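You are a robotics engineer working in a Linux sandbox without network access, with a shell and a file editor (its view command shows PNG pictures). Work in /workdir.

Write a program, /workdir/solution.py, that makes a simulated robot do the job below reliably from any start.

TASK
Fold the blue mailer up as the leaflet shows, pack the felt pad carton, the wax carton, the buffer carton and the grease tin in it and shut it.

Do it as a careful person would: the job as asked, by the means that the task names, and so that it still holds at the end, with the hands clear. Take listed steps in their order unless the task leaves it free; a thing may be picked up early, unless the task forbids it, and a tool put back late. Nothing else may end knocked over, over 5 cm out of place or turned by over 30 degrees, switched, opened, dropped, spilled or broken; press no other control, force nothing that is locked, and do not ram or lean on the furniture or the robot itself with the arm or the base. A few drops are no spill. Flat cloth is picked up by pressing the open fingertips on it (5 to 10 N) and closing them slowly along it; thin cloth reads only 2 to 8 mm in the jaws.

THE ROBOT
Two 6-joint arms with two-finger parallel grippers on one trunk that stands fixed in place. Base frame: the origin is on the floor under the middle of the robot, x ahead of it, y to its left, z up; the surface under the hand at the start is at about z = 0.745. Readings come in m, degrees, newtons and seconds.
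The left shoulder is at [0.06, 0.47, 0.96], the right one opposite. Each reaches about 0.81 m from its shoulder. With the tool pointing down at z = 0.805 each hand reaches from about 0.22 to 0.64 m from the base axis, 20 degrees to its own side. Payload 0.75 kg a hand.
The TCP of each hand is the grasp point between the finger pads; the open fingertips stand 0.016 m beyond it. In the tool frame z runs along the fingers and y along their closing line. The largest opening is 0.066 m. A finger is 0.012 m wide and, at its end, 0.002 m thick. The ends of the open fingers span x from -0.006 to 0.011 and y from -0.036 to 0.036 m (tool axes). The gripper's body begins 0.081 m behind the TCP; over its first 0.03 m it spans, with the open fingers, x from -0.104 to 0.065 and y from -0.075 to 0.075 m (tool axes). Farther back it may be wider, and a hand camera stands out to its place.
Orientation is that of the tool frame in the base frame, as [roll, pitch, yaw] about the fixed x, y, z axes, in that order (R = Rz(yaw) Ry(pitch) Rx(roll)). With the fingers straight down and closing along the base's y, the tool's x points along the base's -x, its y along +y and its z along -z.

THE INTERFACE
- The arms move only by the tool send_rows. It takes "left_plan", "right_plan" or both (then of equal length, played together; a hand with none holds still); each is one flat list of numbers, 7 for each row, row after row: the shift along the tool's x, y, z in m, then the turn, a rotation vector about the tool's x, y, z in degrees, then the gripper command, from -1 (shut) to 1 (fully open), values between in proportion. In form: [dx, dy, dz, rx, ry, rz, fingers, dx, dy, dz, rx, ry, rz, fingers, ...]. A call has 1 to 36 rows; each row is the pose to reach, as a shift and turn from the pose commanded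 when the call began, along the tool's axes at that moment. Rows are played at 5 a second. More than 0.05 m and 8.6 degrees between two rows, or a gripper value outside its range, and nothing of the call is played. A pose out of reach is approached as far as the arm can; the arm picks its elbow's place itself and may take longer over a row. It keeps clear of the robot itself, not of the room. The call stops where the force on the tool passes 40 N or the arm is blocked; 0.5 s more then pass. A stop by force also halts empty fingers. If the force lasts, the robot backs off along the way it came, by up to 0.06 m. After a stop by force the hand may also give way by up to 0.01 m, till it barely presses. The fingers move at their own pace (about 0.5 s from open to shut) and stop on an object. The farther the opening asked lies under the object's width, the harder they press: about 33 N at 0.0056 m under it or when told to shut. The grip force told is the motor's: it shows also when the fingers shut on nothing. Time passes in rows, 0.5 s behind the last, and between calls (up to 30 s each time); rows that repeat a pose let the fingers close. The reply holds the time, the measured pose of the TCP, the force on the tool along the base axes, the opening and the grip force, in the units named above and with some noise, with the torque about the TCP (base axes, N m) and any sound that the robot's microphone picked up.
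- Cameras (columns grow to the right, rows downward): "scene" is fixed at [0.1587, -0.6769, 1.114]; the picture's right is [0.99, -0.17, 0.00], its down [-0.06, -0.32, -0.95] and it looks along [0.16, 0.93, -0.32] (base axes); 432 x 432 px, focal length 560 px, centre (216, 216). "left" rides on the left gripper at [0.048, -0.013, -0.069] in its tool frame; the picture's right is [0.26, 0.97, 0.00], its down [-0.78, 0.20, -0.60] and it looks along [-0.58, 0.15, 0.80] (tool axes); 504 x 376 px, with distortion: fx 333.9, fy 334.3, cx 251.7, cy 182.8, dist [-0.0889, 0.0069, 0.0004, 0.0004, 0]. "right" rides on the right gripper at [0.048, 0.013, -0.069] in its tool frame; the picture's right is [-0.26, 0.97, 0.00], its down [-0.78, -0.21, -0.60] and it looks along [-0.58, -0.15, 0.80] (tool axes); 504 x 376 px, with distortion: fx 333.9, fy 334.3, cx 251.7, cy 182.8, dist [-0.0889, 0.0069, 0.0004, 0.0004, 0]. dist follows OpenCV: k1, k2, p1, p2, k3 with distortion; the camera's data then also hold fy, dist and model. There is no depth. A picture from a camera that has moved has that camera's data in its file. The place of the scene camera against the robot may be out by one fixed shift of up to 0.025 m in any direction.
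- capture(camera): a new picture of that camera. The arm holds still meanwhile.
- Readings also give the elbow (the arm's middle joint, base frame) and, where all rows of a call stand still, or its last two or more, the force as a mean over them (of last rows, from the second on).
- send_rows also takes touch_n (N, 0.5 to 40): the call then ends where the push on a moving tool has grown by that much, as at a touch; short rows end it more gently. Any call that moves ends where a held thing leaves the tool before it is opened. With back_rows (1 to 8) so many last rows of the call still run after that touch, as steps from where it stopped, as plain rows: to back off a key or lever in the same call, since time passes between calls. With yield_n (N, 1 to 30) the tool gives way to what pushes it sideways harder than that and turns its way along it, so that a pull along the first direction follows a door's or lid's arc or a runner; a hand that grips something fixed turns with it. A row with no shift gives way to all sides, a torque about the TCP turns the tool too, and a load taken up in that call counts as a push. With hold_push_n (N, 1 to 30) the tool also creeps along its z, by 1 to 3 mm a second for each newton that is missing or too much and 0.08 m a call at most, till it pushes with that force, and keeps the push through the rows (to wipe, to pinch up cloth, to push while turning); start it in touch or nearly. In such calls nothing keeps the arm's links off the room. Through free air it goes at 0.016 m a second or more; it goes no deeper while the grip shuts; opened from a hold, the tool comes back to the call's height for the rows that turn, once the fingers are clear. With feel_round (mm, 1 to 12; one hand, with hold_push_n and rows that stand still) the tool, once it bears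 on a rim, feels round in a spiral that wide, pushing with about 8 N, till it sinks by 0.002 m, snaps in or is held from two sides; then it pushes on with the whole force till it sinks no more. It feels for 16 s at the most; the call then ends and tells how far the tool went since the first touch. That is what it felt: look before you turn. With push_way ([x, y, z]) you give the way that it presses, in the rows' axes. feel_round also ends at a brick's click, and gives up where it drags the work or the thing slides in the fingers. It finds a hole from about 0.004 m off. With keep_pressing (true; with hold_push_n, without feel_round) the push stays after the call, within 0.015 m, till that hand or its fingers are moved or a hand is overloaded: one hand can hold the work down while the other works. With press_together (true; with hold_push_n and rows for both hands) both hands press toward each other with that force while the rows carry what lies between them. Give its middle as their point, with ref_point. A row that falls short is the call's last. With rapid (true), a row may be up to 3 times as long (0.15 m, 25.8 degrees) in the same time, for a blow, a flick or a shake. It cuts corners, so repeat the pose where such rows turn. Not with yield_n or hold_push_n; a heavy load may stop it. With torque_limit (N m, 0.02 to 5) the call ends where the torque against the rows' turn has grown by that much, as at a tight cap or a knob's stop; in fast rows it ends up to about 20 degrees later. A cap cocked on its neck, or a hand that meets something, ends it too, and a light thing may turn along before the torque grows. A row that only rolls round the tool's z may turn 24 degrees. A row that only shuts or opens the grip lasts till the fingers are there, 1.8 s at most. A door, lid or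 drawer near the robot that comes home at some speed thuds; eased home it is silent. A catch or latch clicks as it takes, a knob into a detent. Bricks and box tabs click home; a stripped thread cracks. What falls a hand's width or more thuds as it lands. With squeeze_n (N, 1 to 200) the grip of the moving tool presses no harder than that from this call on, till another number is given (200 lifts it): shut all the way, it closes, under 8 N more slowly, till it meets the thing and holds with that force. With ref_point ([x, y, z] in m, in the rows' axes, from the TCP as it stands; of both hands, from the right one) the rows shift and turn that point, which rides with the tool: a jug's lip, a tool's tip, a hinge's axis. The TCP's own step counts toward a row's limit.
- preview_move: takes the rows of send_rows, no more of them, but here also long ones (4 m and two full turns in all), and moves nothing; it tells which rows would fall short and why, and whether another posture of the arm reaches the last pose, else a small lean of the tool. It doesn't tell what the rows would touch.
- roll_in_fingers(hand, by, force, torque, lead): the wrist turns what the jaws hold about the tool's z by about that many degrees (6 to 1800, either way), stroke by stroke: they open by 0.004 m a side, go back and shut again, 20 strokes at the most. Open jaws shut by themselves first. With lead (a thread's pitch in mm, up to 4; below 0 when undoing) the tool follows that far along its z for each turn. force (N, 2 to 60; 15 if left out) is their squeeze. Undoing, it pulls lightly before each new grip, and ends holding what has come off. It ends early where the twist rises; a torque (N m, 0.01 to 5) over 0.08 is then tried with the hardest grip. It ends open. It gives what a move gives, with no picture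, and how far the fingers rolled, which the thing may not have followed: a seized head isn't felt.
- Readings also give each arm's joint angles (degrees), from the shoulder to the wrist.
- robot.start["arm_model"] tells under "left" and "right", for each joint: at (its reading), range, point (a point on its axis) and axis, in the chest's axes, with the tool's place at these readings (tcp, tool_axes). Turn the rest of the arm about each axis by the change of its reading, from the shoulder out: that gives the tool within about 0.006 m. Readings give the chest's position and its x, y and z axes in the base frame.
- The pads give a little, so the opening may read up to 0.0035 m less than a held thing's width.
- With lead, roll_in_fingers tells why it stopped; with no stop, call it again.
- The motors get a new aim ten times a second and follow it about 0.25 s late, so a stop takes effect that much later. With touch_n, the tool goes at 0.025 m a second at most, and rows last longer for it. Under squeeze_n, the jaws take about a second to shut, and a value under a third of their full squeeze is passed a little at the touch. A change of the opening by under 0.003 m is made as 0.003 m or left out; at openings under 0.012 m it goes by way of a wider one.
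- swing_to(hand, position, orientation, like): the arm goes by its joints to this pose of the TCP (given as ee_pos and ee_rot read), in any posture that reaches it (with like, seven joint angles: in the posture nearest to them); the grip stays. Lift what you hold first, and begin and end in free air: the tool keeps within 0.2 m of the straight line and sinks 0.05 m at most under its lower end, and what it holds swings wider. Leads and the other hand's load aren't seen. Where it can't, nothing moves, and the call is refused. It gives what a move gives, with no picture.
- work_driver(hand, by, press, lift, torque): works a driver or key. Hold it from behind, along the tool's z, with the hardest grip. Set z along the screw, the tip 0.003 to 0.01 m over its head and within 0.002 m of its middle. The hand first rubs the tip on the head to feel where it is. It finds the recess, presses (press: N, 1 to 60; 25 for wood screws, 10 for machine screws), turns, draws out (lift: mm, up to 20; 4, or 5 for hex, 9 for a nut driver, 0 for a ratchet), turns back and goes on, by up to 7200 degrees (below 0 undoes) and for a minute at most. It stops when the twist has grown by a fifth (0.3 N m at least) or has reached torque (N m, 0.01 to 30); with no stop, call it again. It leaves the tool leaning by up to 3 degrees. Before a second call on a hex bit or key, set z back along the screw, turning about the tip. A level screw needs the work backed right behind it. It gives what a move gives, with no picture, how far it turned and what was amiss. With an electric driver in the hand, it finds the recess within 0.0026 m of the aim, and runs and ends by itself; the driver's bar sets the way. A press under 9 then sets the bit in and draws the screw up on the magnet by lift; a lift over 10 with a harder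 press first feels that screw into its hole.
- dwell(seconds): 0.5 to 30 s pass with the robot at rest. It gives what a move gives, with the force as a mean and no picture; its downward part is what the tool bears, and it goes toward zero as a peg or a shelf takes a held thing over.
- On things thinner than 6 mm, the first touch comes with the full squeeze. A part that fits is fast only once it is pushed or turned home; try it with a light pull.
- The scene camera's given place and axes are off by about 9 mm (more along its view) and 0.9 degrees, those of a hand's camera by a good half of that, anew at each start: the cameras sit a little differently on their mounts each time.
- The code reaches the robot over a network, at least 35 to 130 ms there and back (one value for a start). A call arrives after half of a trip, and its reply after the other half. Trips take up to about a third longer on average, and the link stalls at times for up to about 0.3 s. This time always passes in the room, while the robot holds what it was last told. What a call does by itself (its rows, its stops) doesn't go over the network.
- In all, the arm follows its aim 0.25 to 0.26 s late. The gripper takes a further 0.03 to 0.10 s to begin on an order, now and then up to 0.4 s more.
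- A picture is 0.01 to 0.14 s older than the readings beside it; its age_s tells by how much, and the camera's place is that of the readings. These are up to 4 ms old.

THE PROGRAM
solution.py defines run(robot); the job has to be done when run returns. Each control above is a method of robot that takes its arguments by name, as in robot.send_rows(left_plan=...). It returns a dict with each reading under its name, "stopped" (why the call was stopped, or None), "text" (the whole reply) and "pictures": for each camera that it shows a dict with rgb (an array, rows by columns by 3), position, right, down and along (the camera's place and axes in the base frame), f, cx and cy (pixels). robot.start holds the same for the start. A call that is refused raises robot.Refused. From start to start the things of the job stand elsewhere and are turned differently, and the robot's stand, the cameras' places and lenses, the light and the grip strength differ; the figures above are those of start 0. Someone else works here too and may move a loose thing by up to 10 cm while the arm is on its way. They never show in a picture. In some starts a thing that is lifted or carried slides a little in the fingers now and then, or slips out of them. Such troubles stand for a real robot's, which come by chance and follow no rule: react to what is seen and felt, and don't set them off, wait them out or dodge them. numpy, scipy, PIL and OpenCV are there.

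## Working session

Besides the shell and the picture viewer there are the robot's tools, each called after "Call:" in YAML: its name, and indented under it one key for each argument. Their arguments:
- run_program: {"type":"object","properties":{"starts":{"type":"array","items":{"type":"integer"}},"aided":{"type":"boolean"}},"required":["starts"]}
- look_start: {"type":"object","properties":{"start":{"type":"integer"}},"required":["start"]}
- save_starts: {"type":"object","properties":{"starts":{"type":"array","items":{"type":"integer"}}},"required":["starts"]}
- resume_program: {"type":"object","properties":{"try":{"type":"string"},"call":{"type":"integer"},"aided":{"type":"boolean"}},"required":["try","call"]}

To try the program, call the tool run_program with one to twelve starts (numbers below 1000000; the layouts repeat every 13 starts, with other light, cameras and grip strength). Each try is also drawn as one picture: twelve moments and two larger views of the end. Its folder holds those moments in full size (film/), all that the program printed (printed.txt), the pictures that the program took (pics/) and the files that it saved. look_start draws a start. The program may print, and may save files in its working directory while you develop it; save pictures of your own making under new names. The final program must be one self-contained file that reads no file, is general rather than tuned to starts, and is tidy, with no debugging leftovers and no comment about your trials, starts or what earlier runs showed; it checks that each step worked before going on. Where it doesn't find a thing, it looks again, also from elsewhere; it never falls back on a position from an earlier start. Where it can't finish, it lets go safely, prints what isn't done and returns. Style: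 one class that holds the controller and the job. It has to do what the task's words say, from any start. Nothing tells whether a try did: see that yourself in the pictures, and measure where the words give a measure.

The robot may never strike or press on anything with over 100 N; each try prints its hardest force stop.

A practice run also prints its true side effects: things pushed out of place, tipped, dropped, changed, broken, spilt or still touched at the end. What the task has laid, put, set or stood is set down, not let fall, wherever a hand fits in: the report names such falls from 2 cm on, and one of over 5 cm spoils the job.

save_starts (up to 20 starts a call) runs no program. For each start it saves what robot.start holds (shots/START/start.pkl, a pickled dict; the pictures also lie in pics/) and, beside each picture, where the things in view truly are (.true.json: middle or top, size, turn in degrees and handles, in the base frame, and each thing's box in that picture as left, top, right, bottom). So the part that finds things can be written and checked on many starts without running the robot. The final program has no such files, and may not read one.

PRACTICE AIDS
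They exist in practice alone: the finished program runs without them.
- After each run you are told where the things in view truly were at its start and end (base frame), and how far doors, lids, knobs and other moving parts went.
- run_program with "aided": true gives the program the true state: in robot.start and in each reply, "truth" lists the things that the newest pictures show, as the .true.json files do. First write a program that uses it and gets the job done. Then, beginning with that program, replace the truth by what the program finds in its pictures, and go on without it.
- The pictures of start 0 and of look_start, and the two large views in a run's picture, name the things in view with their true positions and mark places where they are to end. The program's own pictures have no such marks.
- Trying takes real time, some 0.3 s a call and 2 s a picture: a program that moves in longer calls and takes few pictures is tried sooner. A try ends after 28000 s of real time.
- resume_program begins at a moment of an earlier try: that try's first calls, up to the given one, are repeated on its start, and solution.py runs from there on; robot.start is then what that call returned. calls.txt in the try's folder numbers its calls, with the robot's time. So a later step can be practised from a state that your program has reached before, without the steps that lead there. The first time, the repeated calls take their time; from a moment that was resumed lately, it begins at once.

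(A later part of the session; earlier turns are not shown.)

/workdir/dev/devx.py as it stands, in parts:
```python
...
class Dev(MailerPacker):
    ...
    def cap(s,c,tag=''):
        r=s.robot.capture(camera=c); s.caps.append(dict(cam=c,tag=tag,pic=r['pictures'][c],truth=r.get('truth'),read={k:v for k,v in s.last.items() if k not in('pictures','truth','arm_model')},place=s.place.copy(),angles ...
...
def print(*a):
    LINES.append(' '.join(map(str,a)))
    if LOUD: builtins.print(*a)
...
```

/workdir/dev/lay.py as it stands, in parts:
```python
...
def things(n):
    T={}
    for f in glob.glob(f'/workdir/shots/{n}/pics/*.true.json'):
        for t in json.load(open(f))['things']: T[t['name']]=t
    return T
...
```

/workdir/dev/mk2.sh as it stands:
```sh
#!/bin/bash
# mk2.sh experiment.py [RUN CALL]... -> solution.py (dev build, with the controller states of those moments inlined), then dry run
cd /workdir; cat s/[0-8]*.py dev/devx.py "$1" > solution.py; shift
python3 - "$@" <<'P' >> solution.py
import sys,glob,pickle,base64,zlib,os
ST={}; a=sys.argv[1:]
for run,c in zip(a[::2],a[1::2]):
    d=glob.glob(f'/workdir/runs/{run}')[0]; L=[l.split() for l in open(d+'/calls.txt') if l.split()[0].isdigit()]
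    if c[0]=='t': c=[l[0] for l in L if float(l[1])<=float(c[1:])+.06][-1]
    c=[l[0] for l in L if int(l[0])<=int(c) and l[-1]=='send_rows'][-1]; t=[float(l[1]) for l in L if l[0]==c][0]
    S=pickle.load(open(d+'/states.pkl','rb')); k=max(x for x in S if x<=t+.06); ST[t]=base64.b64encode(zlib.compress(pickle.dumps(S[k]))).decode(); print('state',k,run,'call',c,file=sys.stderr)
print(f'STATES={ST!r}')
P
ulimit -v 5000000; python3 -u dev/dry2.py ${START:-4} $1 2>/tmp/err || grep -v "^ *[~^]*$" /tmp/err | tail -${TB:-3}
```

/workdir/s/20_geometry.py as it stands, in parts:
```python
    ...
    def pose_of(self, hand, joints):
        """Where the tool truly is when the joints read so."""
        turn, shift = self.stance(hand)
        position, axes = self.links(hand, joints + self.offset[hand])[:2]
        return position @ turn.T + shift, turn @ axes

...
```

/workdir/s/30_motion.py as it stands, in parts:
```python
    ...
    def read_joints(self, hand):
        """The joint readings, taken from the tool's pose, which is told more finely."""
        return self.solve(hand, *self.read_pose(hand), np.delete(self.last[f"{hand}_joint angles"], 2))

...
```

View /tmp/a.png

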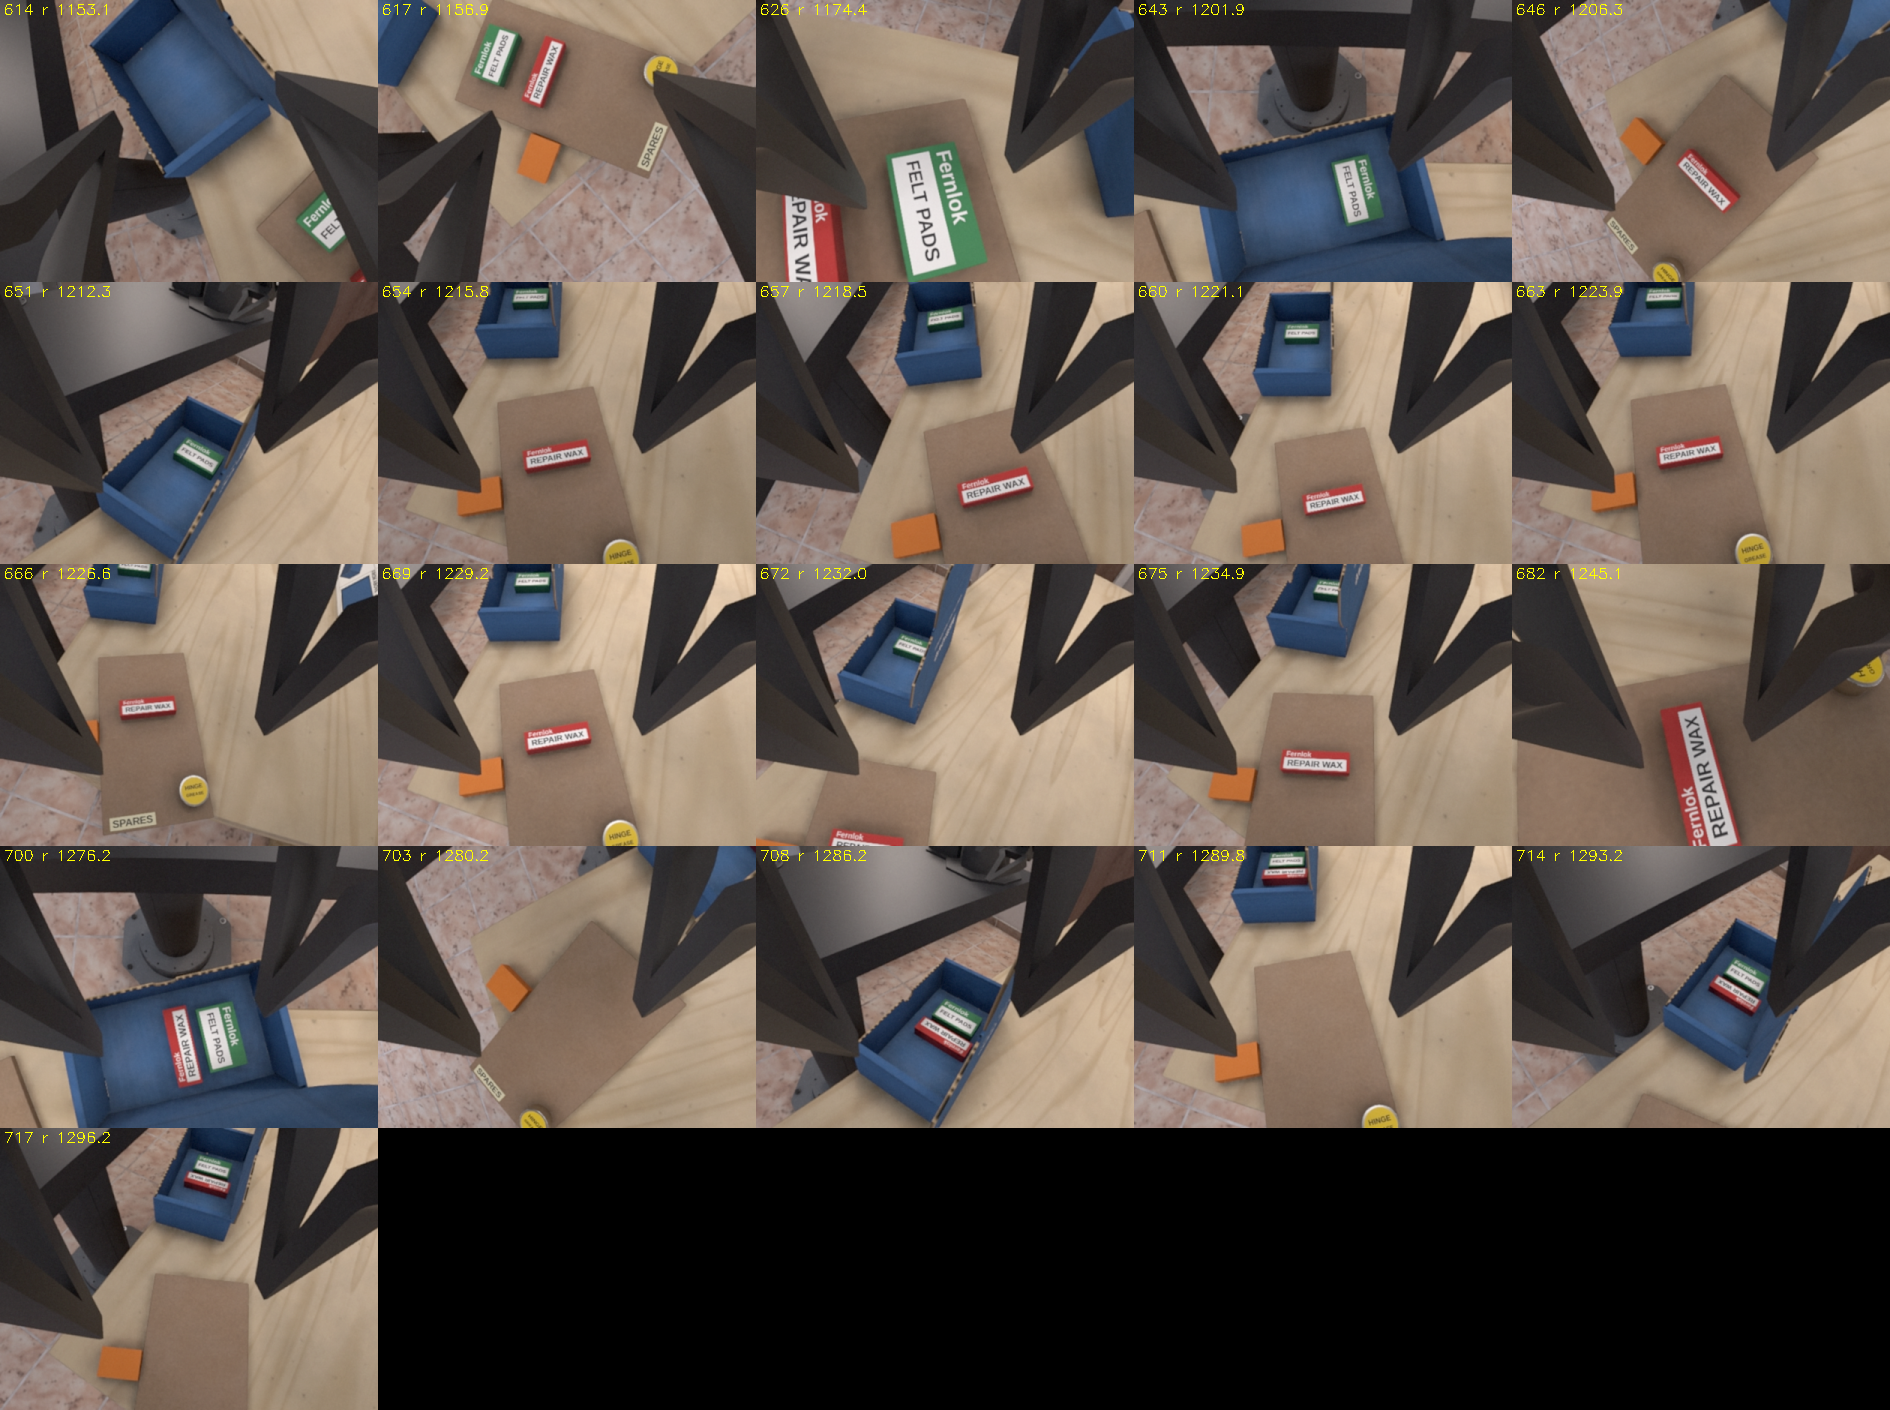

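```bash
cd /workdir; python3 dev/tp.py 131_start77 75 145 sr 5 0.75; awk '$2>80 && $2<145' runs/131_start77/calls.txt | tr '\n' ';' | cut -c1-2500
```

```text
13
37 80.4 s send_rows;38 81.5 s send_rows;39 81.6 s capture;40 85.4 s send_rows;41 88.2 s send_rows;42 89.4 s send_rows;43 90.7 s send_rows;44 93.1 s send_rows;45 95.2 s send_rows;46 96.3 s send_rows;47 96.5 s capture;48 98.3 s send_rows;49 99.4 s send_rows;50 99.5 s capture;51 102.3 s send_rows;52 103.6 s send_rows;53 104.8 s send_rows;54 107.3 s send_rows;55 109.2 s send_rows;56 110.2 s send_rows;57 110.3 s capture;58 112.8 s send_rows;59 114.1 s send_rows;60 115.3 s send_rows;61 117.2 s send_rows;62 119.0 s send_rows;63 120.1 s send_rows;64 120.2 s capture;65 121.9 s send_rows;66 123.0 s send_rows;67 123.1 s capture;68 125.0 s send_rows;69 126.1 s send_rows;70 126.3 s capture;71 129.5 s send_rows;72 130.6 s send_rows;73 130.7 s capture;74 132.6 s send_rows;75 133.8 s send_rows;76 133.9 s capture;77 135.6 s send_rows;78 136.6 s send_rows;79 136.9 s capture;80 138.7 s send_rows;81 142.6 s send_rows;82 142.8 s capture;83 142.9 s capture;84 143.2 s capture;
```

View /tmp/a.png

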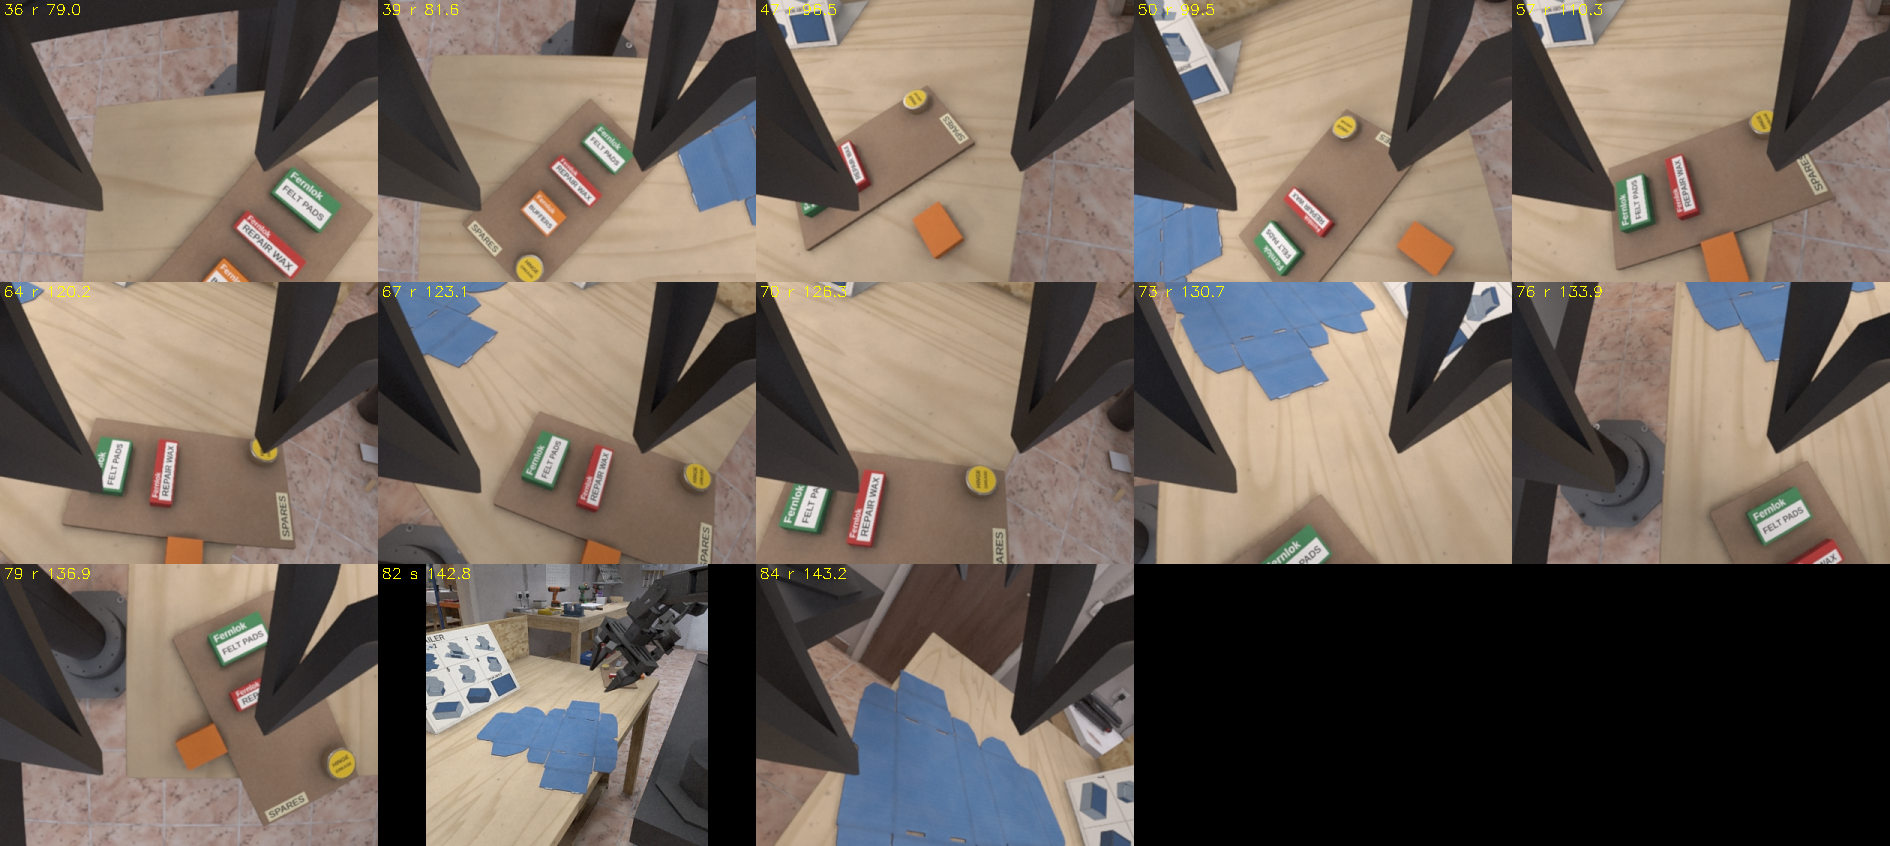

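```bash
cd /workdir; cat s/47_goods.py
```

```text
    def patches(self, view, name):
        """The rays of each patch in a picture that has the colour of one of the goods."""
        red, green, blue = np.moveaxis(np.log((view["rgb"] + 6) / TABLE_TINT), 2, 0)
        hue = (red - green + 1j * (blue - green)) * np.exp(-1j * np.radians(GOODS[name][2]))
        mask = (hue.real > 0.35) & (np.abs(np.angle(hue, True)) < 20) & (view["rgb"].max(2) > 35)
        count, labels = cv2.connectedComponents(self.grow(mask, 4).astype(np.uint8))
        blobs = (mask & (labels == label) for label in range(1, count))
        return [self.rays(view, blob) for blob in blobs if blob.sum() > 150]

    def find_goods(self, view, name, height):
        """The place of one of the goods in a picture, if it is seen whole, standing at that height; else None."""
        length, width, _ = GOODS[name]
        for rays in self.patches(view, name):
            spots = self.land(view, rays, height + GOODS_HEIGHT * (1 if length == width else 0.5))
            middle, size, heading = cv2.minAreaRect(spots.astype("f"))
            excess = np.sort(size) - [width, length]
            if excess.min() > (-14 if length == width else -8) and excess.max() < 14:
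                return np.array([*middle, heading + 90 * (size[0] < size[1])])
        return None

    def is_unmoved(self, view, name):
        """Whether one of the goods, of which the fingers may hide a part, is still where it was found."""
        (length, width, _), place = GOODS[name], self.things[name]
        for rays in self.patches(view, name):
            spots = np.array([self.land(view, rays, self.footing(place) + z) for z in np.linspace(0, GOODS_HEIGHT, 5)])
            spots = (spots - place[:2]) @ self.about(2, place[2])[:2, :2]
            beyond = np.percentile((np.abs(spots) - [length / 2, width / 2]).max(2).min(0), 97)
            self.note_patch(len(rays), beyond, np.ptp(spots[-1], axis=0))
            if beyond < 9 and np.ptp(spots[-1], axis=0).max() > 15:
                return True
        return False

    def box_corners(self, place, length, width, height):
        return self.to_base([(u * length / 2, v * width / 2, height) for u, v in ((1, 1), (-1, 1), (-1, -1), (1, -1))], place)

    def find_board(self, view, middle):
        """Searches a top view round a point for the board, a rectangle darker than the table; None if it is not there."""
        position, axes = self.camera_pose(view)
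        grid = np.stack(np.meshgrid(*middle[:, None] + np.arange(-250, 251, 2), [TABLE + BOARD[2]]), -1).reshape(-1, 3)
        pixels = cv2.projectPoints((grid - position) @ axes, np.zeros(3), np.zeros(3), view["lens"], view["dist"])[0]
        red, green, blue = np.moveaxis(view["rgb"], 2, 0)
        shade = np.where(self.grow((red > 1.15 * blue + 3) & (red > 45), -2), np.log(green + 6), np.nan)
        top = cv2.remap(shade, pixels.reshape(251, 251, 2).astype("f"), None, cv2.INTER_LINEAR, borderValue=np.nan)
        length, width, best = BOARD[0] // 2, BOARD[1] // 2, (0.35, None)
        for heading in range(0, 180, 2):
            turn = cv2.getRotationMatrix2D((125, 125), heading, 1)
            rises = np.gradient(cv2.warpAffine(top, turn, top.shape, borderValue=np.nan))
            sides, ends = (cv2.blur(np.nan_to_num(np.clip(rise / 0.06, -1, 1)), size)
                           for rise, size in zip(rises, ((length, 2), (2, width))))
            score = (np.roll(sides, -width // 2, 0) - np.roll(sides, width // 2, 0)
                     + np.roll(ends, -length // 2, 1) - np.roll(ends, length // 2, 1))[70:181, 70:181] / 4
            _, most, _, cell = cv2.minMaxLoc(score)
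            if most > best[0]:
                best = (most, np.r_[middle + 2 * (np.array(cell) - 55) @ turn[:, :2], heading])
        return best[1]

    def mark(self, name, place, length, width, height):
        """Notes where a thing stands, and its top as an obstacle."""
        self.things[name] = place
        self.obstacles[name] = self.to_base([(u, v, height) for u in np.linspace(-length / 2, length / 2, length // 12 + 2)
                                             for v in np.linspace(-width / 2, width / 2, width // 12 + 2)], place)

    def footing(self, place):
        """The height at which a thing stands: on the board, in the mailer or on the table."""
        for under, size in ((self.things["board"], BOARD), (self.place, (123, 200, CARD))):
            if cv2.pointPolygonTest(self.box_corners(under, *size)[:, :2].astype("f"), tuple(place[:2]), False) > 0:
                return size[2]
        return 0.0

    def find_table_end(self, view):
        """Notes how far to the right a picture shows the table to go."""
        colour = np.log((view["rgb"] + 6) / TABLE_TINT)
        wood = self.largest(self.grow(np.abs(colour - colour[..., 1:2]).max(2) < 0.1, -3) & (view["rgb"].max(2) > 60))
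        if wood.sum() > 5000:
            self.table_end = min(self.table_end, np.percentile(self.land(view, self.rays(view, wood, 3000), 0)[:, 1], 1))

    def survey_goods(self, names):
        """Finds the board and these goods, looking round for them if they are not where they were."""
        known = [self.things["board"][:2]] if "board" in self.things else []
        missing = {"board", *names}
        for spot in known + [(450, -200), (560, -280), (500, -80), (350, -120), (380, -320), (620, -150)]:
            for _ in range(2):
                view = self.look_from("right", self.lookouts("right", spot, (330, 380), slants=(0, 25)))
                self.find_table_end(view)
                found = [place[:2] for name in GOODS if (place := self.find_goods(view, name, BOARD[2])) is not None]
                board = self.find_board(view, np.mean(found or [spot], 0))
                if board is not None and "board" in missing and np.linalg.norm(board[:2] - spot) < 50:
                    self.mark("board", board, *BOARD)
                    missing.remove("board")
                if "board" not in missing or (board is None and not found):
                    break
                spot = np.mean(found, 0) if board is None else board[:2]
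            for name in sorted(missing) if "board" not in missing else ():
                place = self.find_goods(view, name, BOARD[2])
                place = place if place is None else self.find_goods(view, name, self.footing(place))
                if place is not None:
                    self.mark(name, place, *GOODS[name][:2], self.footing(place) + GOODS_HEIGHT)
                    missing.remove(name)
            if not missing:
                return
        raise RuntimeError(f"not found: {', '.join(sorted(missing))}")
```

```bash
cd /workdir; cat > dev/e75.py <<'P'
def exp(s):
    if s.fake: return
    s.cap('right'); s.cap('scene')
    for t in s.caps[0]['truth']+s.caps[1]['truth']:
        if 'mailer' not in t['name']: print(t['name'],t['centre'],t['yaw'],t['tilt'])
    for k,v in s.things.items(): print(k,v.round())
    for q in (s.read_joints('right'),s.joints['right']):
        p,R=s.pose_of('right',q); print([(p+R@[2,f*29,16]).round() for f in (-1,1)])
P
START=12 dev/mk2.sh dev/e75.py 131_start77 t89.4 | tail -3
```

```text
DONE @1694
DONE @1694
dry ok: robot 0 s, cpu 0.2 s, max rotvec step 0.0state 89.4 131_start77 call 42
```

Call:
resume_program:
  try: "131_start77"
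  call: 42
  aided: true

```text
start 77: the program ran to its end; ended at 90 s after 2 calls; force stops 0; side effects: none; picture: runs/132_start77/film.png
truly, at the start (base frame, m): blue mailer middle [0.431, 0.313, 0.746], turned -71.0 degrees; felt pad carton middle [0.464, -0.048, 0.763], turned 46.0 degrees; blue mailer inside top [0.435, 0.315, 0.748], turned -71.0 degrees; wax carton middle [0.513, -0.095, 0.763], turned 46.0 degrees; buffer carton middle [0.56, -0.141, 0.763], turned 46.0 degrees; grease tin middle [0.64, -0.159, 0.763], turned 46.0 degrees; blue mailer right front ear middle [0.385, 0.163, 0.746], turned to -0.0 degrees (shut 90.0, open 0.0); blue mailer front wall middle [0.342, 0.283, 0.746], turned to 0.0 degrees (shut 90.0, open 0.0); blue mailer right outer wall middle [0.475, 0.185, 0.746], turned to 0.0 degrees (shut 90.0, open 0.0); blue mailer right wall top middle [0.487, 0.151, 0.746], turned to 0.0 degrees (shut 90.0, open 0.0); spares board middle [0.534, -0.116, 0.749], turned 46.0 degrees; blue mailer right inner wall middle [0.499, 0.117, 0.746], turned to 0.0 degrees (shut 90.0, open 0.0); blue mailer left front ear middle [0.302, 0.404, 0.746], turned to -0.0 degrees (shut 90.0, open 0.0); blue mailer right back ear middle [0.56, 0.223, 0.746], turned to 0.0 degrees (shut 90.0, open 0.0); blue mailer back wall middle [0.52, 0.344, 0.746], turned to -0.0 degrees (shut 90.0, open 0.0); blue mailer left outer wall middle [0.387, 0.442, 0.746], turned to 0.0 degrees (shut 90.0, open 0.0)
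truly, at the end (base frame, m): blue mailer middle [0.431, 0.313, 0.746], turned -71.0 degrees; felt pad carton middle [0.464, -0.048, 0.763], turned 46.0 degrees; blue mailer inside top [0.435, 0.315, 0.748], turned -71.0 degrees; wax carton middle [0.513, -0.095, 0.763], turned 46.0 degrees; buffer carton middle [0.53, -0.136, 0.763], turned 47.0 degrees; grease tin middle [0.64, -0.159, 0.763], turned 46.0 degrees; spares board middle [0.534, -0.116, 0.749], turned 46.0 degrees; blue mailer left front ear middle [0.302, 0.404, 0.746], turned to -0.0 degrees (shut 90.0, open 0.0); blue mailer right inner wall middle [0.499, 0.117, 0.746], turned to 0.0 degrees (shut 90.0, open 0.0); blue mailer left outer wall middle [0.387, 0.442, 0.746], turned to 0.0 degrees (shut 90.0, open 0.0); blue mailer left wall top middle [0.375, 0.476, 0.746], turned to 0.0 degrees (shut 90.0, open 0.0); blue mailer left inner wall middle [0.364, 0.509, 0.746], turned to 0.0 degrees (shut 90.0, open 0.0); blue mailer right wall top middle [0.487, 0.151, 0.746], turned to 0.0 degrees (shut 90.0, open 0.0); blue mailer front wall middle [0.342, 0.283, 0.746], turned to 0.0 degrees (shut 90.0, open 0.0); blue mailer left back ear middle [0.477, 0.464, 0.746], turned to 0.0 degrees (shut 90.0, open 0.0); blue mailer right outer wall middle [0.475, 0.185, 0.746], turned to 0.0 degrees (shut 90.0, open 0.0)
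truly, parts that move: blue mailer right front ear turns from 90 (shut) to 0 (open) degrees: -0 at the start, -0 to -0 on the way, -0 at the end; blue mailer front wall turns from 90 (shut) to 0 (open) degrees: 0 at the start, 0 to 0 on the way, 0 at the end; blue mailer right outer wall turns from 90 (shut) to 0 (open) degrees: 0 at the start, 0 to 0 on the way, 0 at the end; blue mailer right wall top turns from 90 (shut) to 0 (open) degrees: 0 at the start, 0 to 0 on the way, 0 at the end; blue mailer right inner wall turns from 90 (shut) to 0 (open) degrees: 0 at the start, 0 to 0 on the way, 0 at the end; blue mailer left front ear turns from 90 (shut) to 0 (open) degrees: -0 at the start, -0 to -0 on the way, -0 at the end; blue mailer right back ear turns from 90 (shut) to 0 (open) degrees: 0 at the start, 0 to 0 on the way, 0 at the end; blue mailer back wall turns from 90 (shut) to 0 (open) degrees: -0 at the start, -0 to -0 on the way, -0 at the end
DONE @89
```

```bash
cd /workdir; cat runs/132_start77/trace.txt | cut -c1-200; ls runs/132_start77/pics | tail -6
```

```text
felt pad carton [0.464, -0.048, 0.763] 46.0 0
wax carton [0.513, -0.095, 0.763] 46.0 0
buffer carton [0.53, -0.136, 0.763] 47.0 0
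grease tin [0.64, -0.159, 0.763] 46.0 0
spares board [0.534, -0.116, 0.749] 46.0 0
felt pad carton [0.464, -0.048, 0.763] 46.0 0
wax carton [0.513, -0.095, 0.763] 46.0 0
buffer carton [0.53, -0.136, 0.763] 47.0 0
grease tin [0.64, -0.159, 0.763] 46.0 0
spares board [0.534, -0.116, 0.749] 46.0 0
board [ 536. -123.  134.]
buffer carton [ 562. -147.   46.]
felt pad carton [465. -51.  45.]
grease tin [ 641. -166.   91.]
wax carton [ 514. -100.   45.]
[array([ 570., -178.,  774.]), array([ 530., -137.,  775.])]
[array([ 566., -183.,  763.]), array([ 526., -142.,  763.])]
DONE @89
056_right.json
056_right.png
057_scene.json
057_scene.png
```

```bash
cd /workdir; for k in 52 65 77 41; do grep -B6 -A3 "TROUBLE" runs/131_start$k/trace.txt | grep -v "^   at\|^--" | cut -c1-170 | head -12; echo; done; sed -n 205,222p runs/131_start65/trace.txt | cut -c1-170; head -10 runs/131_start64/trace.txt | cut -c1-200; cat dev/ld.py
```

```text
@388 obs7 0.15 318,174,1 e3,-4,-0 bw=75 lbe=2 rbe=19(-10)
== 1 front wall up @388
slide l q5 34 cost 11 gap 26 19 19 40 40 40 40 40 | -45/10/180 -45/10/180 -45/10/180 -45/10/180
sliding: the left arm was stopped: stopped in row 6 (left hand): the force on the tool passed its limit at 40 N (the readings are from after the stop); the commanded pose
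@402.8 trouble l 70,-19,5 e 0,0,-0 F 3,-3,-1 w57.8  M398,154,-2 bw=87 flap=2 lid=4 lbe=2 rbe=-10
@402.8 trouble r 112,-83,237 e -0,-0,-0 F -2,-2,-1 w65.9 
   TROUBLE @402.8  M398,154,-2
@417 obs8 0.48 360,156,8 e-36,4,11 rbe=19(-10)
@423 obs9 0.11 399,148,-4 e3,-4,-1 rbe=19(-10)

@377 obs6 0.11 317,160,1 e4,-3,-1 bw=75 lbe=2 rbe=1(-10)
== 1 front wall up @377
slide l q5 58 cost 11 gap 30 21 20 40 40 40 40 40 | 45/20/-180 45/20/-180 45/20/-180 45/20/-180
sliding: the left arm was stopped: out of reach
@396.6 trouble l 126,-21,14 e 0,-0,1 F 1,-2,-0 w57.7  M441,137,-1 bw=68 lbe=1 rbe=-10
@396.6 trouble r 103,-105,214 e 0,-0,-0 F -1,-1,-1 w65.8 
   TROUBLE @396.6 
the left hand could not draw back: the left arm was stopped: out of reach
@417 obs7 0.53 376,135,-10 e-65,-2,-9 bw=68?
@1568 obs71 0.11 414,63,-18  flap=84(89)
@1572 board [ 372. -261.   68.] end -401 boar[3. 1.]
@1586 obs72 0.08 417,201,-17 

@422 obs7 0.11 335,177,4 e3,-3,-1 bw=75 lbe=3 rbe=9(-10)
== 1 front wall up @422
slide l q5 35 cost 10 gap 27 20 20 40 40 40 40 40 | -45/10/-180 -45/10/-180 -45/10/-180 -45/10/-180
sliding: the left arm was stopped: stopped in row 7 (left hand): the force on the tool passed its limit at 40 N (the readings are from after the stop); the commanded pose
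@437.7 trouble l 95,-40,5 e -0,0,0 F 3,-3,-1 w57.7  M436,144,4 bw=69 lbe=3 rbe=-10
@437.7 trouble r 83,-212,166 e -1,-1,-5 F 2,-0,2 w65.9 
   TROUBLE @437.7 
@452 obs8 0.48 410,204,9 e-26,60,5 bw=76(69) rbe=9(-10)
@459 obs9 0.11 439,141,4 e3,-3,-0 bw=69 rbe=9(-10)
carry r q5 82 cost 46 gap 40 9 40 17 12 6 6 5 12 12 | -168/25/0 -0/25/0 -0/25/0 -0/25/0 wax carton:f 6 riw:f 10
@1304 patch 11822 -1.0 [52. 38.]
@1309.3 pinch r -26,-344,15 e -2,-1,-2 F 1,1,3 w39.2 

@372 obs6 0.07 319,165,4 e1,1,0 bw=74? lbe=3 rbe=-10?
== 1 front wall up @372
slide l q5 35 cost 13 gap 17 21 21 40 40 40 40 40 | -90/10/180 -90/10/180 -90/10/180 -90/10/180
sliding: the left arm was stopped: stopped in row 4 (left hand): the force on the tool passed its limit at 40 N (the readings are from after the stop); the commanded pose
@387.2 trouble l 18,-10,5 e -1,1,0 F -4,3,-0 w57.7  M351,152,4 bw=71 lfe=1 lbe=3 rbe=-10
@387.2 trouble r -88,-37,217 e -2,-1,-4 F -1,-1,2 w66.1 
   TROUBLE @387.2 
@402 obs7 0.09 352,154,5 e1,2,1
@415 obs8 0.10 442,134,5 e0,2,1 bw=67?

@1568 obs71 0.11 414,63,-18  flap=84(89)
@1572 board [ 372. -261.   68.] end -401 boar[3. 1.]
@1586 obs72 0.08 417,201,-17 
sliding: the right arm was stopped: stopped in row 3 (right hand): the force on the tool passed its limit at 42 N (the readings are from after the stop); the commanded po
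@1598.9 trouble l -23,153,177 e -1,-0,0 F -4,-1,-0 w65.8  bw=91 riw=99
@1598.9 trouble r 107,-512,12 e -0,-0,0 F -1,1,0 w58.0 
   TROUBLE @1598.9 
   at follow:1808 follow:387 play:1805 play:342
@1611 board [ 376. -256.   66.] end -401 boar[ 4. -3.]
@1623 board [ 369. -120.   66.] end -401 boar[ 4. -2.]
@1627 obs73 0.11 416,201,-17  lid=91 flap=84(88)
== 21 lid still shut @1627
DONE @1627
== -2 blank and goods found @0
@77 cal s2 l4 l5 l3 l3 s2 r4 r5 r5 r4 s2 [-0.1 -0.1  0.5  0.   0.7] [ 0.1  0.   1.1 -0.3  0.1]
blank and goods found: not found: buffer carton
@104.2 trouble l -64,153,266 e 1,-1,8 F 1,-0,-0 w66.0  M431,313,19
@104.2 trouble r -49,-468,282 e 2,1,13 F -12,-6,-4 w66.0 
   TROUBLE @104.2 
   at look_round:1529 survey_goods:1870 survey_goods:905
@114 board [ 532. -123.  136.] end -339 boar[-2. -7.] felt[ 1. -4.] wax [ 1. -5.] buff[ 1. -6.] grea[-1. -6.]
== -1 blank laid out @114
slide r q5 57 cost 13 gap 28 12 12 40 40 40 40 40 | 28/10/180 28/10/180 28/10/180 28/10/180
import sys,pickle,glob,runpy,numpy as np
sys.path.insert(0,'/workdir/dev'); np.set_printoptions(suppress=True,precision=1,linewidth=200)
def load(run=None,t=1e9,start=6,cls='Loose'):
    src=''.join(open(f).read() for f in sorted(glob.glob('/workdir/s/[0-8]*.py')))+open('/workdir/dev/devx.py').read()+'\nSTATES={}\n'
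    G={'__name__':'sol'}; exec(compile(src,'sol','exec'),G)
    argv=sys.argv; sys.argv=argv[:1]; import dry2; s=G[cls](dry2.Fake(start)); sys.argv=argv
    if run:
        S=pickle.load(open(f'/workdir/runs/{run}/states.pkl','rb')); s.__dict__.update(S[max(k for k in S if k<=t+.06)])
        hn=getattr(s,'holdname',None); s.hold=hn and (getattr(s,hn[0]),*hn[1:])
    s.log=[]; s.loud=True
    return s,G
```

```bash
cd /workdir; sed -n 1,60p s/45_vision.py
```

```text
    # ---- seeing ----

    def view(self, camera, data=None):
        """A picture with its lens, and its camera's given pose: in the tool's frame for a camera on a hand."""
        data = data or self.robot.capture(camera=camera)["pictures"][camera]
        position, axes = np.array(data["position"]) * 1000, np.c_[data["right"], data["down"], data["along"]]
        if camera in HANDS:
            origin, frame = self.read_pose(camera)
            position, axes = (position - origin) @ frame, frame.T @ axes
        rgb = cv2.GaussianBlur(data["rgb"].astype("f"), (0, 0), 1.0)
        if camera not in self.balance:
            self.find_balance(camera, rgb)
        return dict(camera=camera, pose=(position, axes), joints=self.read_joints(camera) if camera in HANDS else None,
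                    rgb=rgb * self.balance.get(camera, np.float32(1)), dist=np.array(data.get("dist", [0.0] * 5)),
                    lens=np.array([[data["f"], 0, data["cx"]], [0, data.get("fy", data["f"]), data["cy"]], [0, 0, 1]]))

    @staticmethod
    def grow(mask, by):
        """A mask widened by so many pixels, or narrowed where that is below 0."""
        disc = cv2.getStructuringElement(cv2.MORPH_ELLIPSE, (2 * abs(by) + 1,) * 2)
        return (cv2.dilate if by > 0 else cv2.erode)(mask.astype(np.uint8), disc) > 0

    @staticmethod
    def largest(mask, share=1.0):
        """The patches of a mask that have at least a share of the largest one's area."""
        _, labels, stats, _ = cv2.connectedComponentsWithStats(mask.astype(np.uint8))
        areas = np.r_[0, stats[1:, cv2.CC_STAT_AREA]]
        return mask & (areas >= share * areas.max())[labels]

    def find_balance(self, camera, rgb):
        """Finds a camera's white balance from the table round the blank, if the picture shows enough of it."""
        bright, coolness = rgb.max(2) > 70, np.log((rgb[..., 2] + 4) / (rgb[..., 0] + 4))
        wood = np.percentile(coolness[bright], 15)
        blank = self.largest(bright & (coolness > wood + 0.95))
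        table = self.grow(blank, 20) & ~self.grow(blank, 5) & bright & (coolness < wood + 0.3)
        if blank.sum() > 2500 and table.sum() > 800:
            colour = np.median(rgb[table], 0)
            self.balance[camera] = (TABLE_TINT * colour[1] / colour).astype("f")

    def camera_pose(self, view):
        position, axes = view["pose"]
        error = self.mount[view["camera"]]
        position, axes = position + error[:3], axes @ Rotation.from_rotvec(error[3:], degrees=True).as_matrix()
        if view["joints"] is None:
            return position, axes
        origin, frame = self.pose_of(view["camera"], view["joints"])
        return origin + frame @ position, frame @ axes

    def rays(self, view, mask, most=None):
        """The directions, in the camera's frame, of the pixels of a mask, or of a sample of them."""
        pixels = np.argwhere(mask)[:, ::-1].astype(float)
        pixels = np.vstack([self.random.permutation(pixels)[:most] if most else pixels, [0, 0]])
        rays = np.c_[cv2.undistortPoints(pixels[:, None], view["lens"], view["dist"])[:, 0], np.ones(len(pixels))][:-1]
        return rays / np.linalg.norm(rays, axis=1)[:, None]

    def land(self, view, rays, height):
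        """Where rays meet the level plane at a height over the table."""
        position, axes = self.camera_pose(view)
        rays = rays @ axes.T
        return position[:2] + rays[:, :2] * ((TABLE + height - position[2]) / np.minimum(rays[:, 2], -1e-3))[:, None]
```

```bash
cd /workdir; sed -n 1,64p s/40_plan.py; sed -n 110,175p s/40_plan.py; grep -n "def park" -A50 s/45_vision.py
```

```text
    # ---- planning ----

    def stage(self, point, turns, opening=0.0, finger=0, push=None, force=(0, 0, 0), touch=(), angles=None, back=0,
              facing=0.35, place=None):
        """One stop on a hand's way: the tool poses to choose from that put a fingertip at a point.

        All is in the mailer's frame, or in that of another place. finger is 0 for the middle, or a direction for the finger lying that way.
        With push, the tip's face that looks that way comes to the point. back draws the hand back along its fingers.
        """
        turns = np.reshape(turns, (-1, 3, 3))
        tips, cost = turns @ [2, 0, 16 + back], 0
        if np.any(finger):
            tips = tips + turns[..., 1] * np.sign(turns[..., 1] @ finger)[:, None] * (opening / 2 + 1)
        if push is not None:
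            depth = np.abs(push @ turns[..., :2]) @ [6, 1 if np.any(finger) else opening / 2 + 2]
            tips = tips + depth[:, None] * push
            cost = (np.maximum(facing - turns[..., 2] @ push, 0) / 0.07) ** 2
        heading = self.about(2, (self.place if place is None else place)[2])
        return dict(position=self.to_base(point - tips, place), axes=heading @ turns, opening=opening,
                    force=heading @ force, touch=touch, angles=angles, cost=cost)

    def choose(self, hand, stages, onward=False, rigid=False, leap=None):
        """The cheapest run of tool poses through the stages: clear of things, off the joints' ends, smooth.

        onward starts from the hand's present pose; rigid keeps one choice throughout; leap is a stage reached through free air.
        """
        before, total, trail = self.joints[hand][None], np.zeros(1), []
        for stage in stages:
            joints = np.vstack([self.joints_for(hand, stage["position"], stage["axes"], wrist) for wrist in (1, -1)])
            margin = np.minimum(joints - JOINT_RANGE[0], JOINT_RANGE[1] - joints).min(1)
            margin = np.minimum(margin, np.abs(joints[:, 4]) - 6)
            kept = np.flatnonzero(margin > 3)
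            if not len(kept):
                raise RuntimeError(f"the {hand} arm cannot reach there")
            joints, margin, kept = joints[kept], margin[kept], kept % len(stage["axes"])
            fingers = body = touched = np.full(len(joints), 99.0)
            if stage["touch"] is not None:
                clouds = self.surroundings(hand, stage["angles"], stage["touch"])
                fingers, body, touched = self.room(hand, joints, stage["opening"], clouds, max(-stage["force"][2], 0))
            cost = sum((np.maximum(wanted - gap, 0) / scale) ** 2 for gap, wanted, scale in (
                (fingers, 8, 3), (body, 20, 5), (touched, 0, 2), (margin, 15, 5), (-np.abs(joints[:, 3]), -110, 30)))
            cost = cost + np.broadcast_to(stage["cost"], len(stage["axes"]))[kept]
            flips = joints[:, None, 4] * before[:, 4] < 0
            steps = cdist(joints, before, "sqeuclidean") + 1e4 * flips
            if len(trail) == leap:
                steps = total + steps / 2000 + 500 * flips
            else:
                steps = total + (steps / 200 + (steps / 1200) ** 3 if trail or onward else np.sqrt(steps) / 100)
            if rigid and trail:
                steps = steps + 1e6 * (kept[:, None] != trail[-1][0])
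            total = cost + steps.min(1)
            best = np.argsort(total)[:1500]
            total, before = total[best], joints[best]
            trail.append((kept[best], before, steps.argmin(1)[best]))
            self.note_gaps(np.minimum(fingers + 5, body)[best], len(trail))
        index, way = total.argmin(), []
        for stage, (kept, joints, parents) in zip(stages[::-1], trail[::-1]):
            way.insert(0, (stage["position"][kept[index]], stage["axes"][kept[index]], stage["opening"], stage["force"],
                           joints[index]))
            self.note_gap(index, len(way))
            index = parents[index]
        self.note(hand, way, self.gaps, total.min())
        return way

                        self.play(hand, rows, 0)
                        self.swing(hand, joints)
                        rows = []
                    rows.append((joints, opening, np.zeros(3)))
        self.play(hand, rows, rest)

    def leaning(self, toward, spread=90, tilts=(0, 61)):
        """The tool turns whose fingers lean within a range of tilts and near a heading."""
        fingers = self.turns[:, :, 2]
        tilt = np.degrees(np.arccos(np.clip(-fingers[:, 2], -1, 1)))
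        aside = (np.degrees(np.arctan2(fingers[:, 1], fingers[:, 0])) - toward + 180) % 360 - 180
        return self.turns[(tilt >= tilts[0] - 0.1) & (tilt <= tilts[1] + 0.1) & ((np.abs(aside) <= spread) | (tilt < 1))]

    def forking(self, toward, tilts, sways=(0,), twists=(0,)):
        """The tool turns whose closing line runs toward a heading, tilted along it and swayed about it."""
        return np.array([self.about(2, toward + twist) @ self.about(1, -tilt) @ self.about(0, sway) @ self.lean(0, 0, roll)
                         for twist in twists for tilt in tilts for sway in sways for roll in (90, -90)])

    def note(self, *what):
        pass

251:    def park(self, hand, distance=340, panel="base"):
252-        """Takes a hand to its own side, out of the other's way, where its camera overlooks the mailer and a panel."""
253-        turn, shift = self.fold(self.angles)[panel]
254-        point = self.to_base(0.75 * (turn @ self.panel_points[panel].mean(0) + shift)) - [0, 0, TABLE]
255-        stage = self.lookouts(hand, point, (distance, distance + 40), -90 * SIDE[hand], 50, (30, 52))
256-        self.travel(hand, self.choose(hand, [stage])[0], 3)
257-
258-    def survey(self, *hinges):
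259-        """Finds how the mailer stands, with all cameras; looks again from farther off if it is not made out."""
260-        for distance in (340, 400, 460):
261-            free = [hand for hand in HANDS if hand != self.holder]
262-            for hand in free:
263-                self.park(hand, distance, *hinges[-1:])
264-            views = [self.sample_mailer(self.view(camera)) for camera in ("scene", *free)]
265-            if self.observe(views, hinges):
266-                return
267-        raise RuntimeError("the mailer is not made out")
```

```bash
cd /workdir; grep -n "def surroundings" -A48 s/20_geometry.py; grep -n "None if\|touch=None" s/*.py | cut -c1-200
```

```text
137:    def surroundings(self, hand, angles=None, touch=()):
138-        """Points, in the base frame, on all that a hand has to keep clear of, and on what it may touch."""
139-        other = HANDS[hand == "left"]
140-        clouds = {**self.obstacles, other: self.hand_cloud(other, self.read_joints(other), self.opening[other])}
141-        for name, (turn, shift) in self.fold({**self.angles, **(angles or {})}).items():
142-            points = self.panel_points[name] @ turn.T + shift
143-            clouds[name] = self.to_base(points[points[:, 2] > 2 * CARD])
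144-        return (np.vstack([points for name, points in clouds.items() if name not in touch]),
145-                np.vstack([np.zeros((0, 3))] + [clouds[name] for name in touch if name in clouds]))
146-
147-    def room(self, hand, joints, opening, clouds, press=0.0):
148-        """For arm postures: the gap round the fingers, round the rest, and from fingers to what they may touch.
149-
150-        A hand that is to press down is aimed lower than it gets, and that aim has to clear the robot's platform too.
151-        """
152-        (position, axes), origins = self.pose_of(hand, joints), self.links(hand, joints)[2]
153-        axes = axes * [1, SIDE[hand], 1]
154-        corners = axes @ self.hand_points[0].T + position[:, :, None]
155-        body = np.minimum(corners[:, 2] - TABLE - CARD,
156-                          np.maximum(corners[:, 0] - PLATFORM[0], corners[:, 2] - 2.5 * press - PLATFORM[1])).min(1)
157-        body = np.minimum(body, np.maximum(position[:, 0] - PLATFORM[0], position[:, 2] - PLATFORM[1]) - 25)
158-        body = np.minimum(body, np.linalg.norm((position - SHOULDER[hand])[:, :2], axis=1) - 170)
159-        body = np.minimum(body, np.linalg.norm(corners[:, :2] - SHOULDER[hand][:2, None], axis=1).min(1) - SHOULDER_RADIUS)
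160-        forearm = origins[3] + np.array([0, 0.2, 0.4, 0.6])[:, None, None] * (origins[2] - origins[3])
161-        body = np.minimum(body, cKDTree(np.vstack(clouds)).query(forearm)[0].min(0) - 45)
162-        gaps = []
163-        for points in clouds:
164-            points = points[cKDTree(position - 100 * axes[..., 2]).query(points, distance_upper_bound=170)[0] < 170]
165-            local = [points.astype("f") @ axes[..., k].T.astype("f") - (position * axes[..., k]).sum(1).astype("f")
166-                     for k in range(3)]
167-            near, rest = (gap.min(0, initial=99) - CARD / 2 for gap in self.hand_distance(*local, opening))
168-            gaps.append(near)
169-            body = np.minimum(body, rest)
170-        return gaps[0], body, gaps[1]
171-
s/30_motion.py:89:        """The rows that take the TCP along straight lines through (position, axes, opening, force); None if it cannot go so."""
s/47_goods.py:38:        """Searches a top view round a point for the board, a rectangle darker than the table; None if it is not there."""
s/50_job.py:89:                                            None if share else touch, place=place) for share, up, push in stops], rigid=True)
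```

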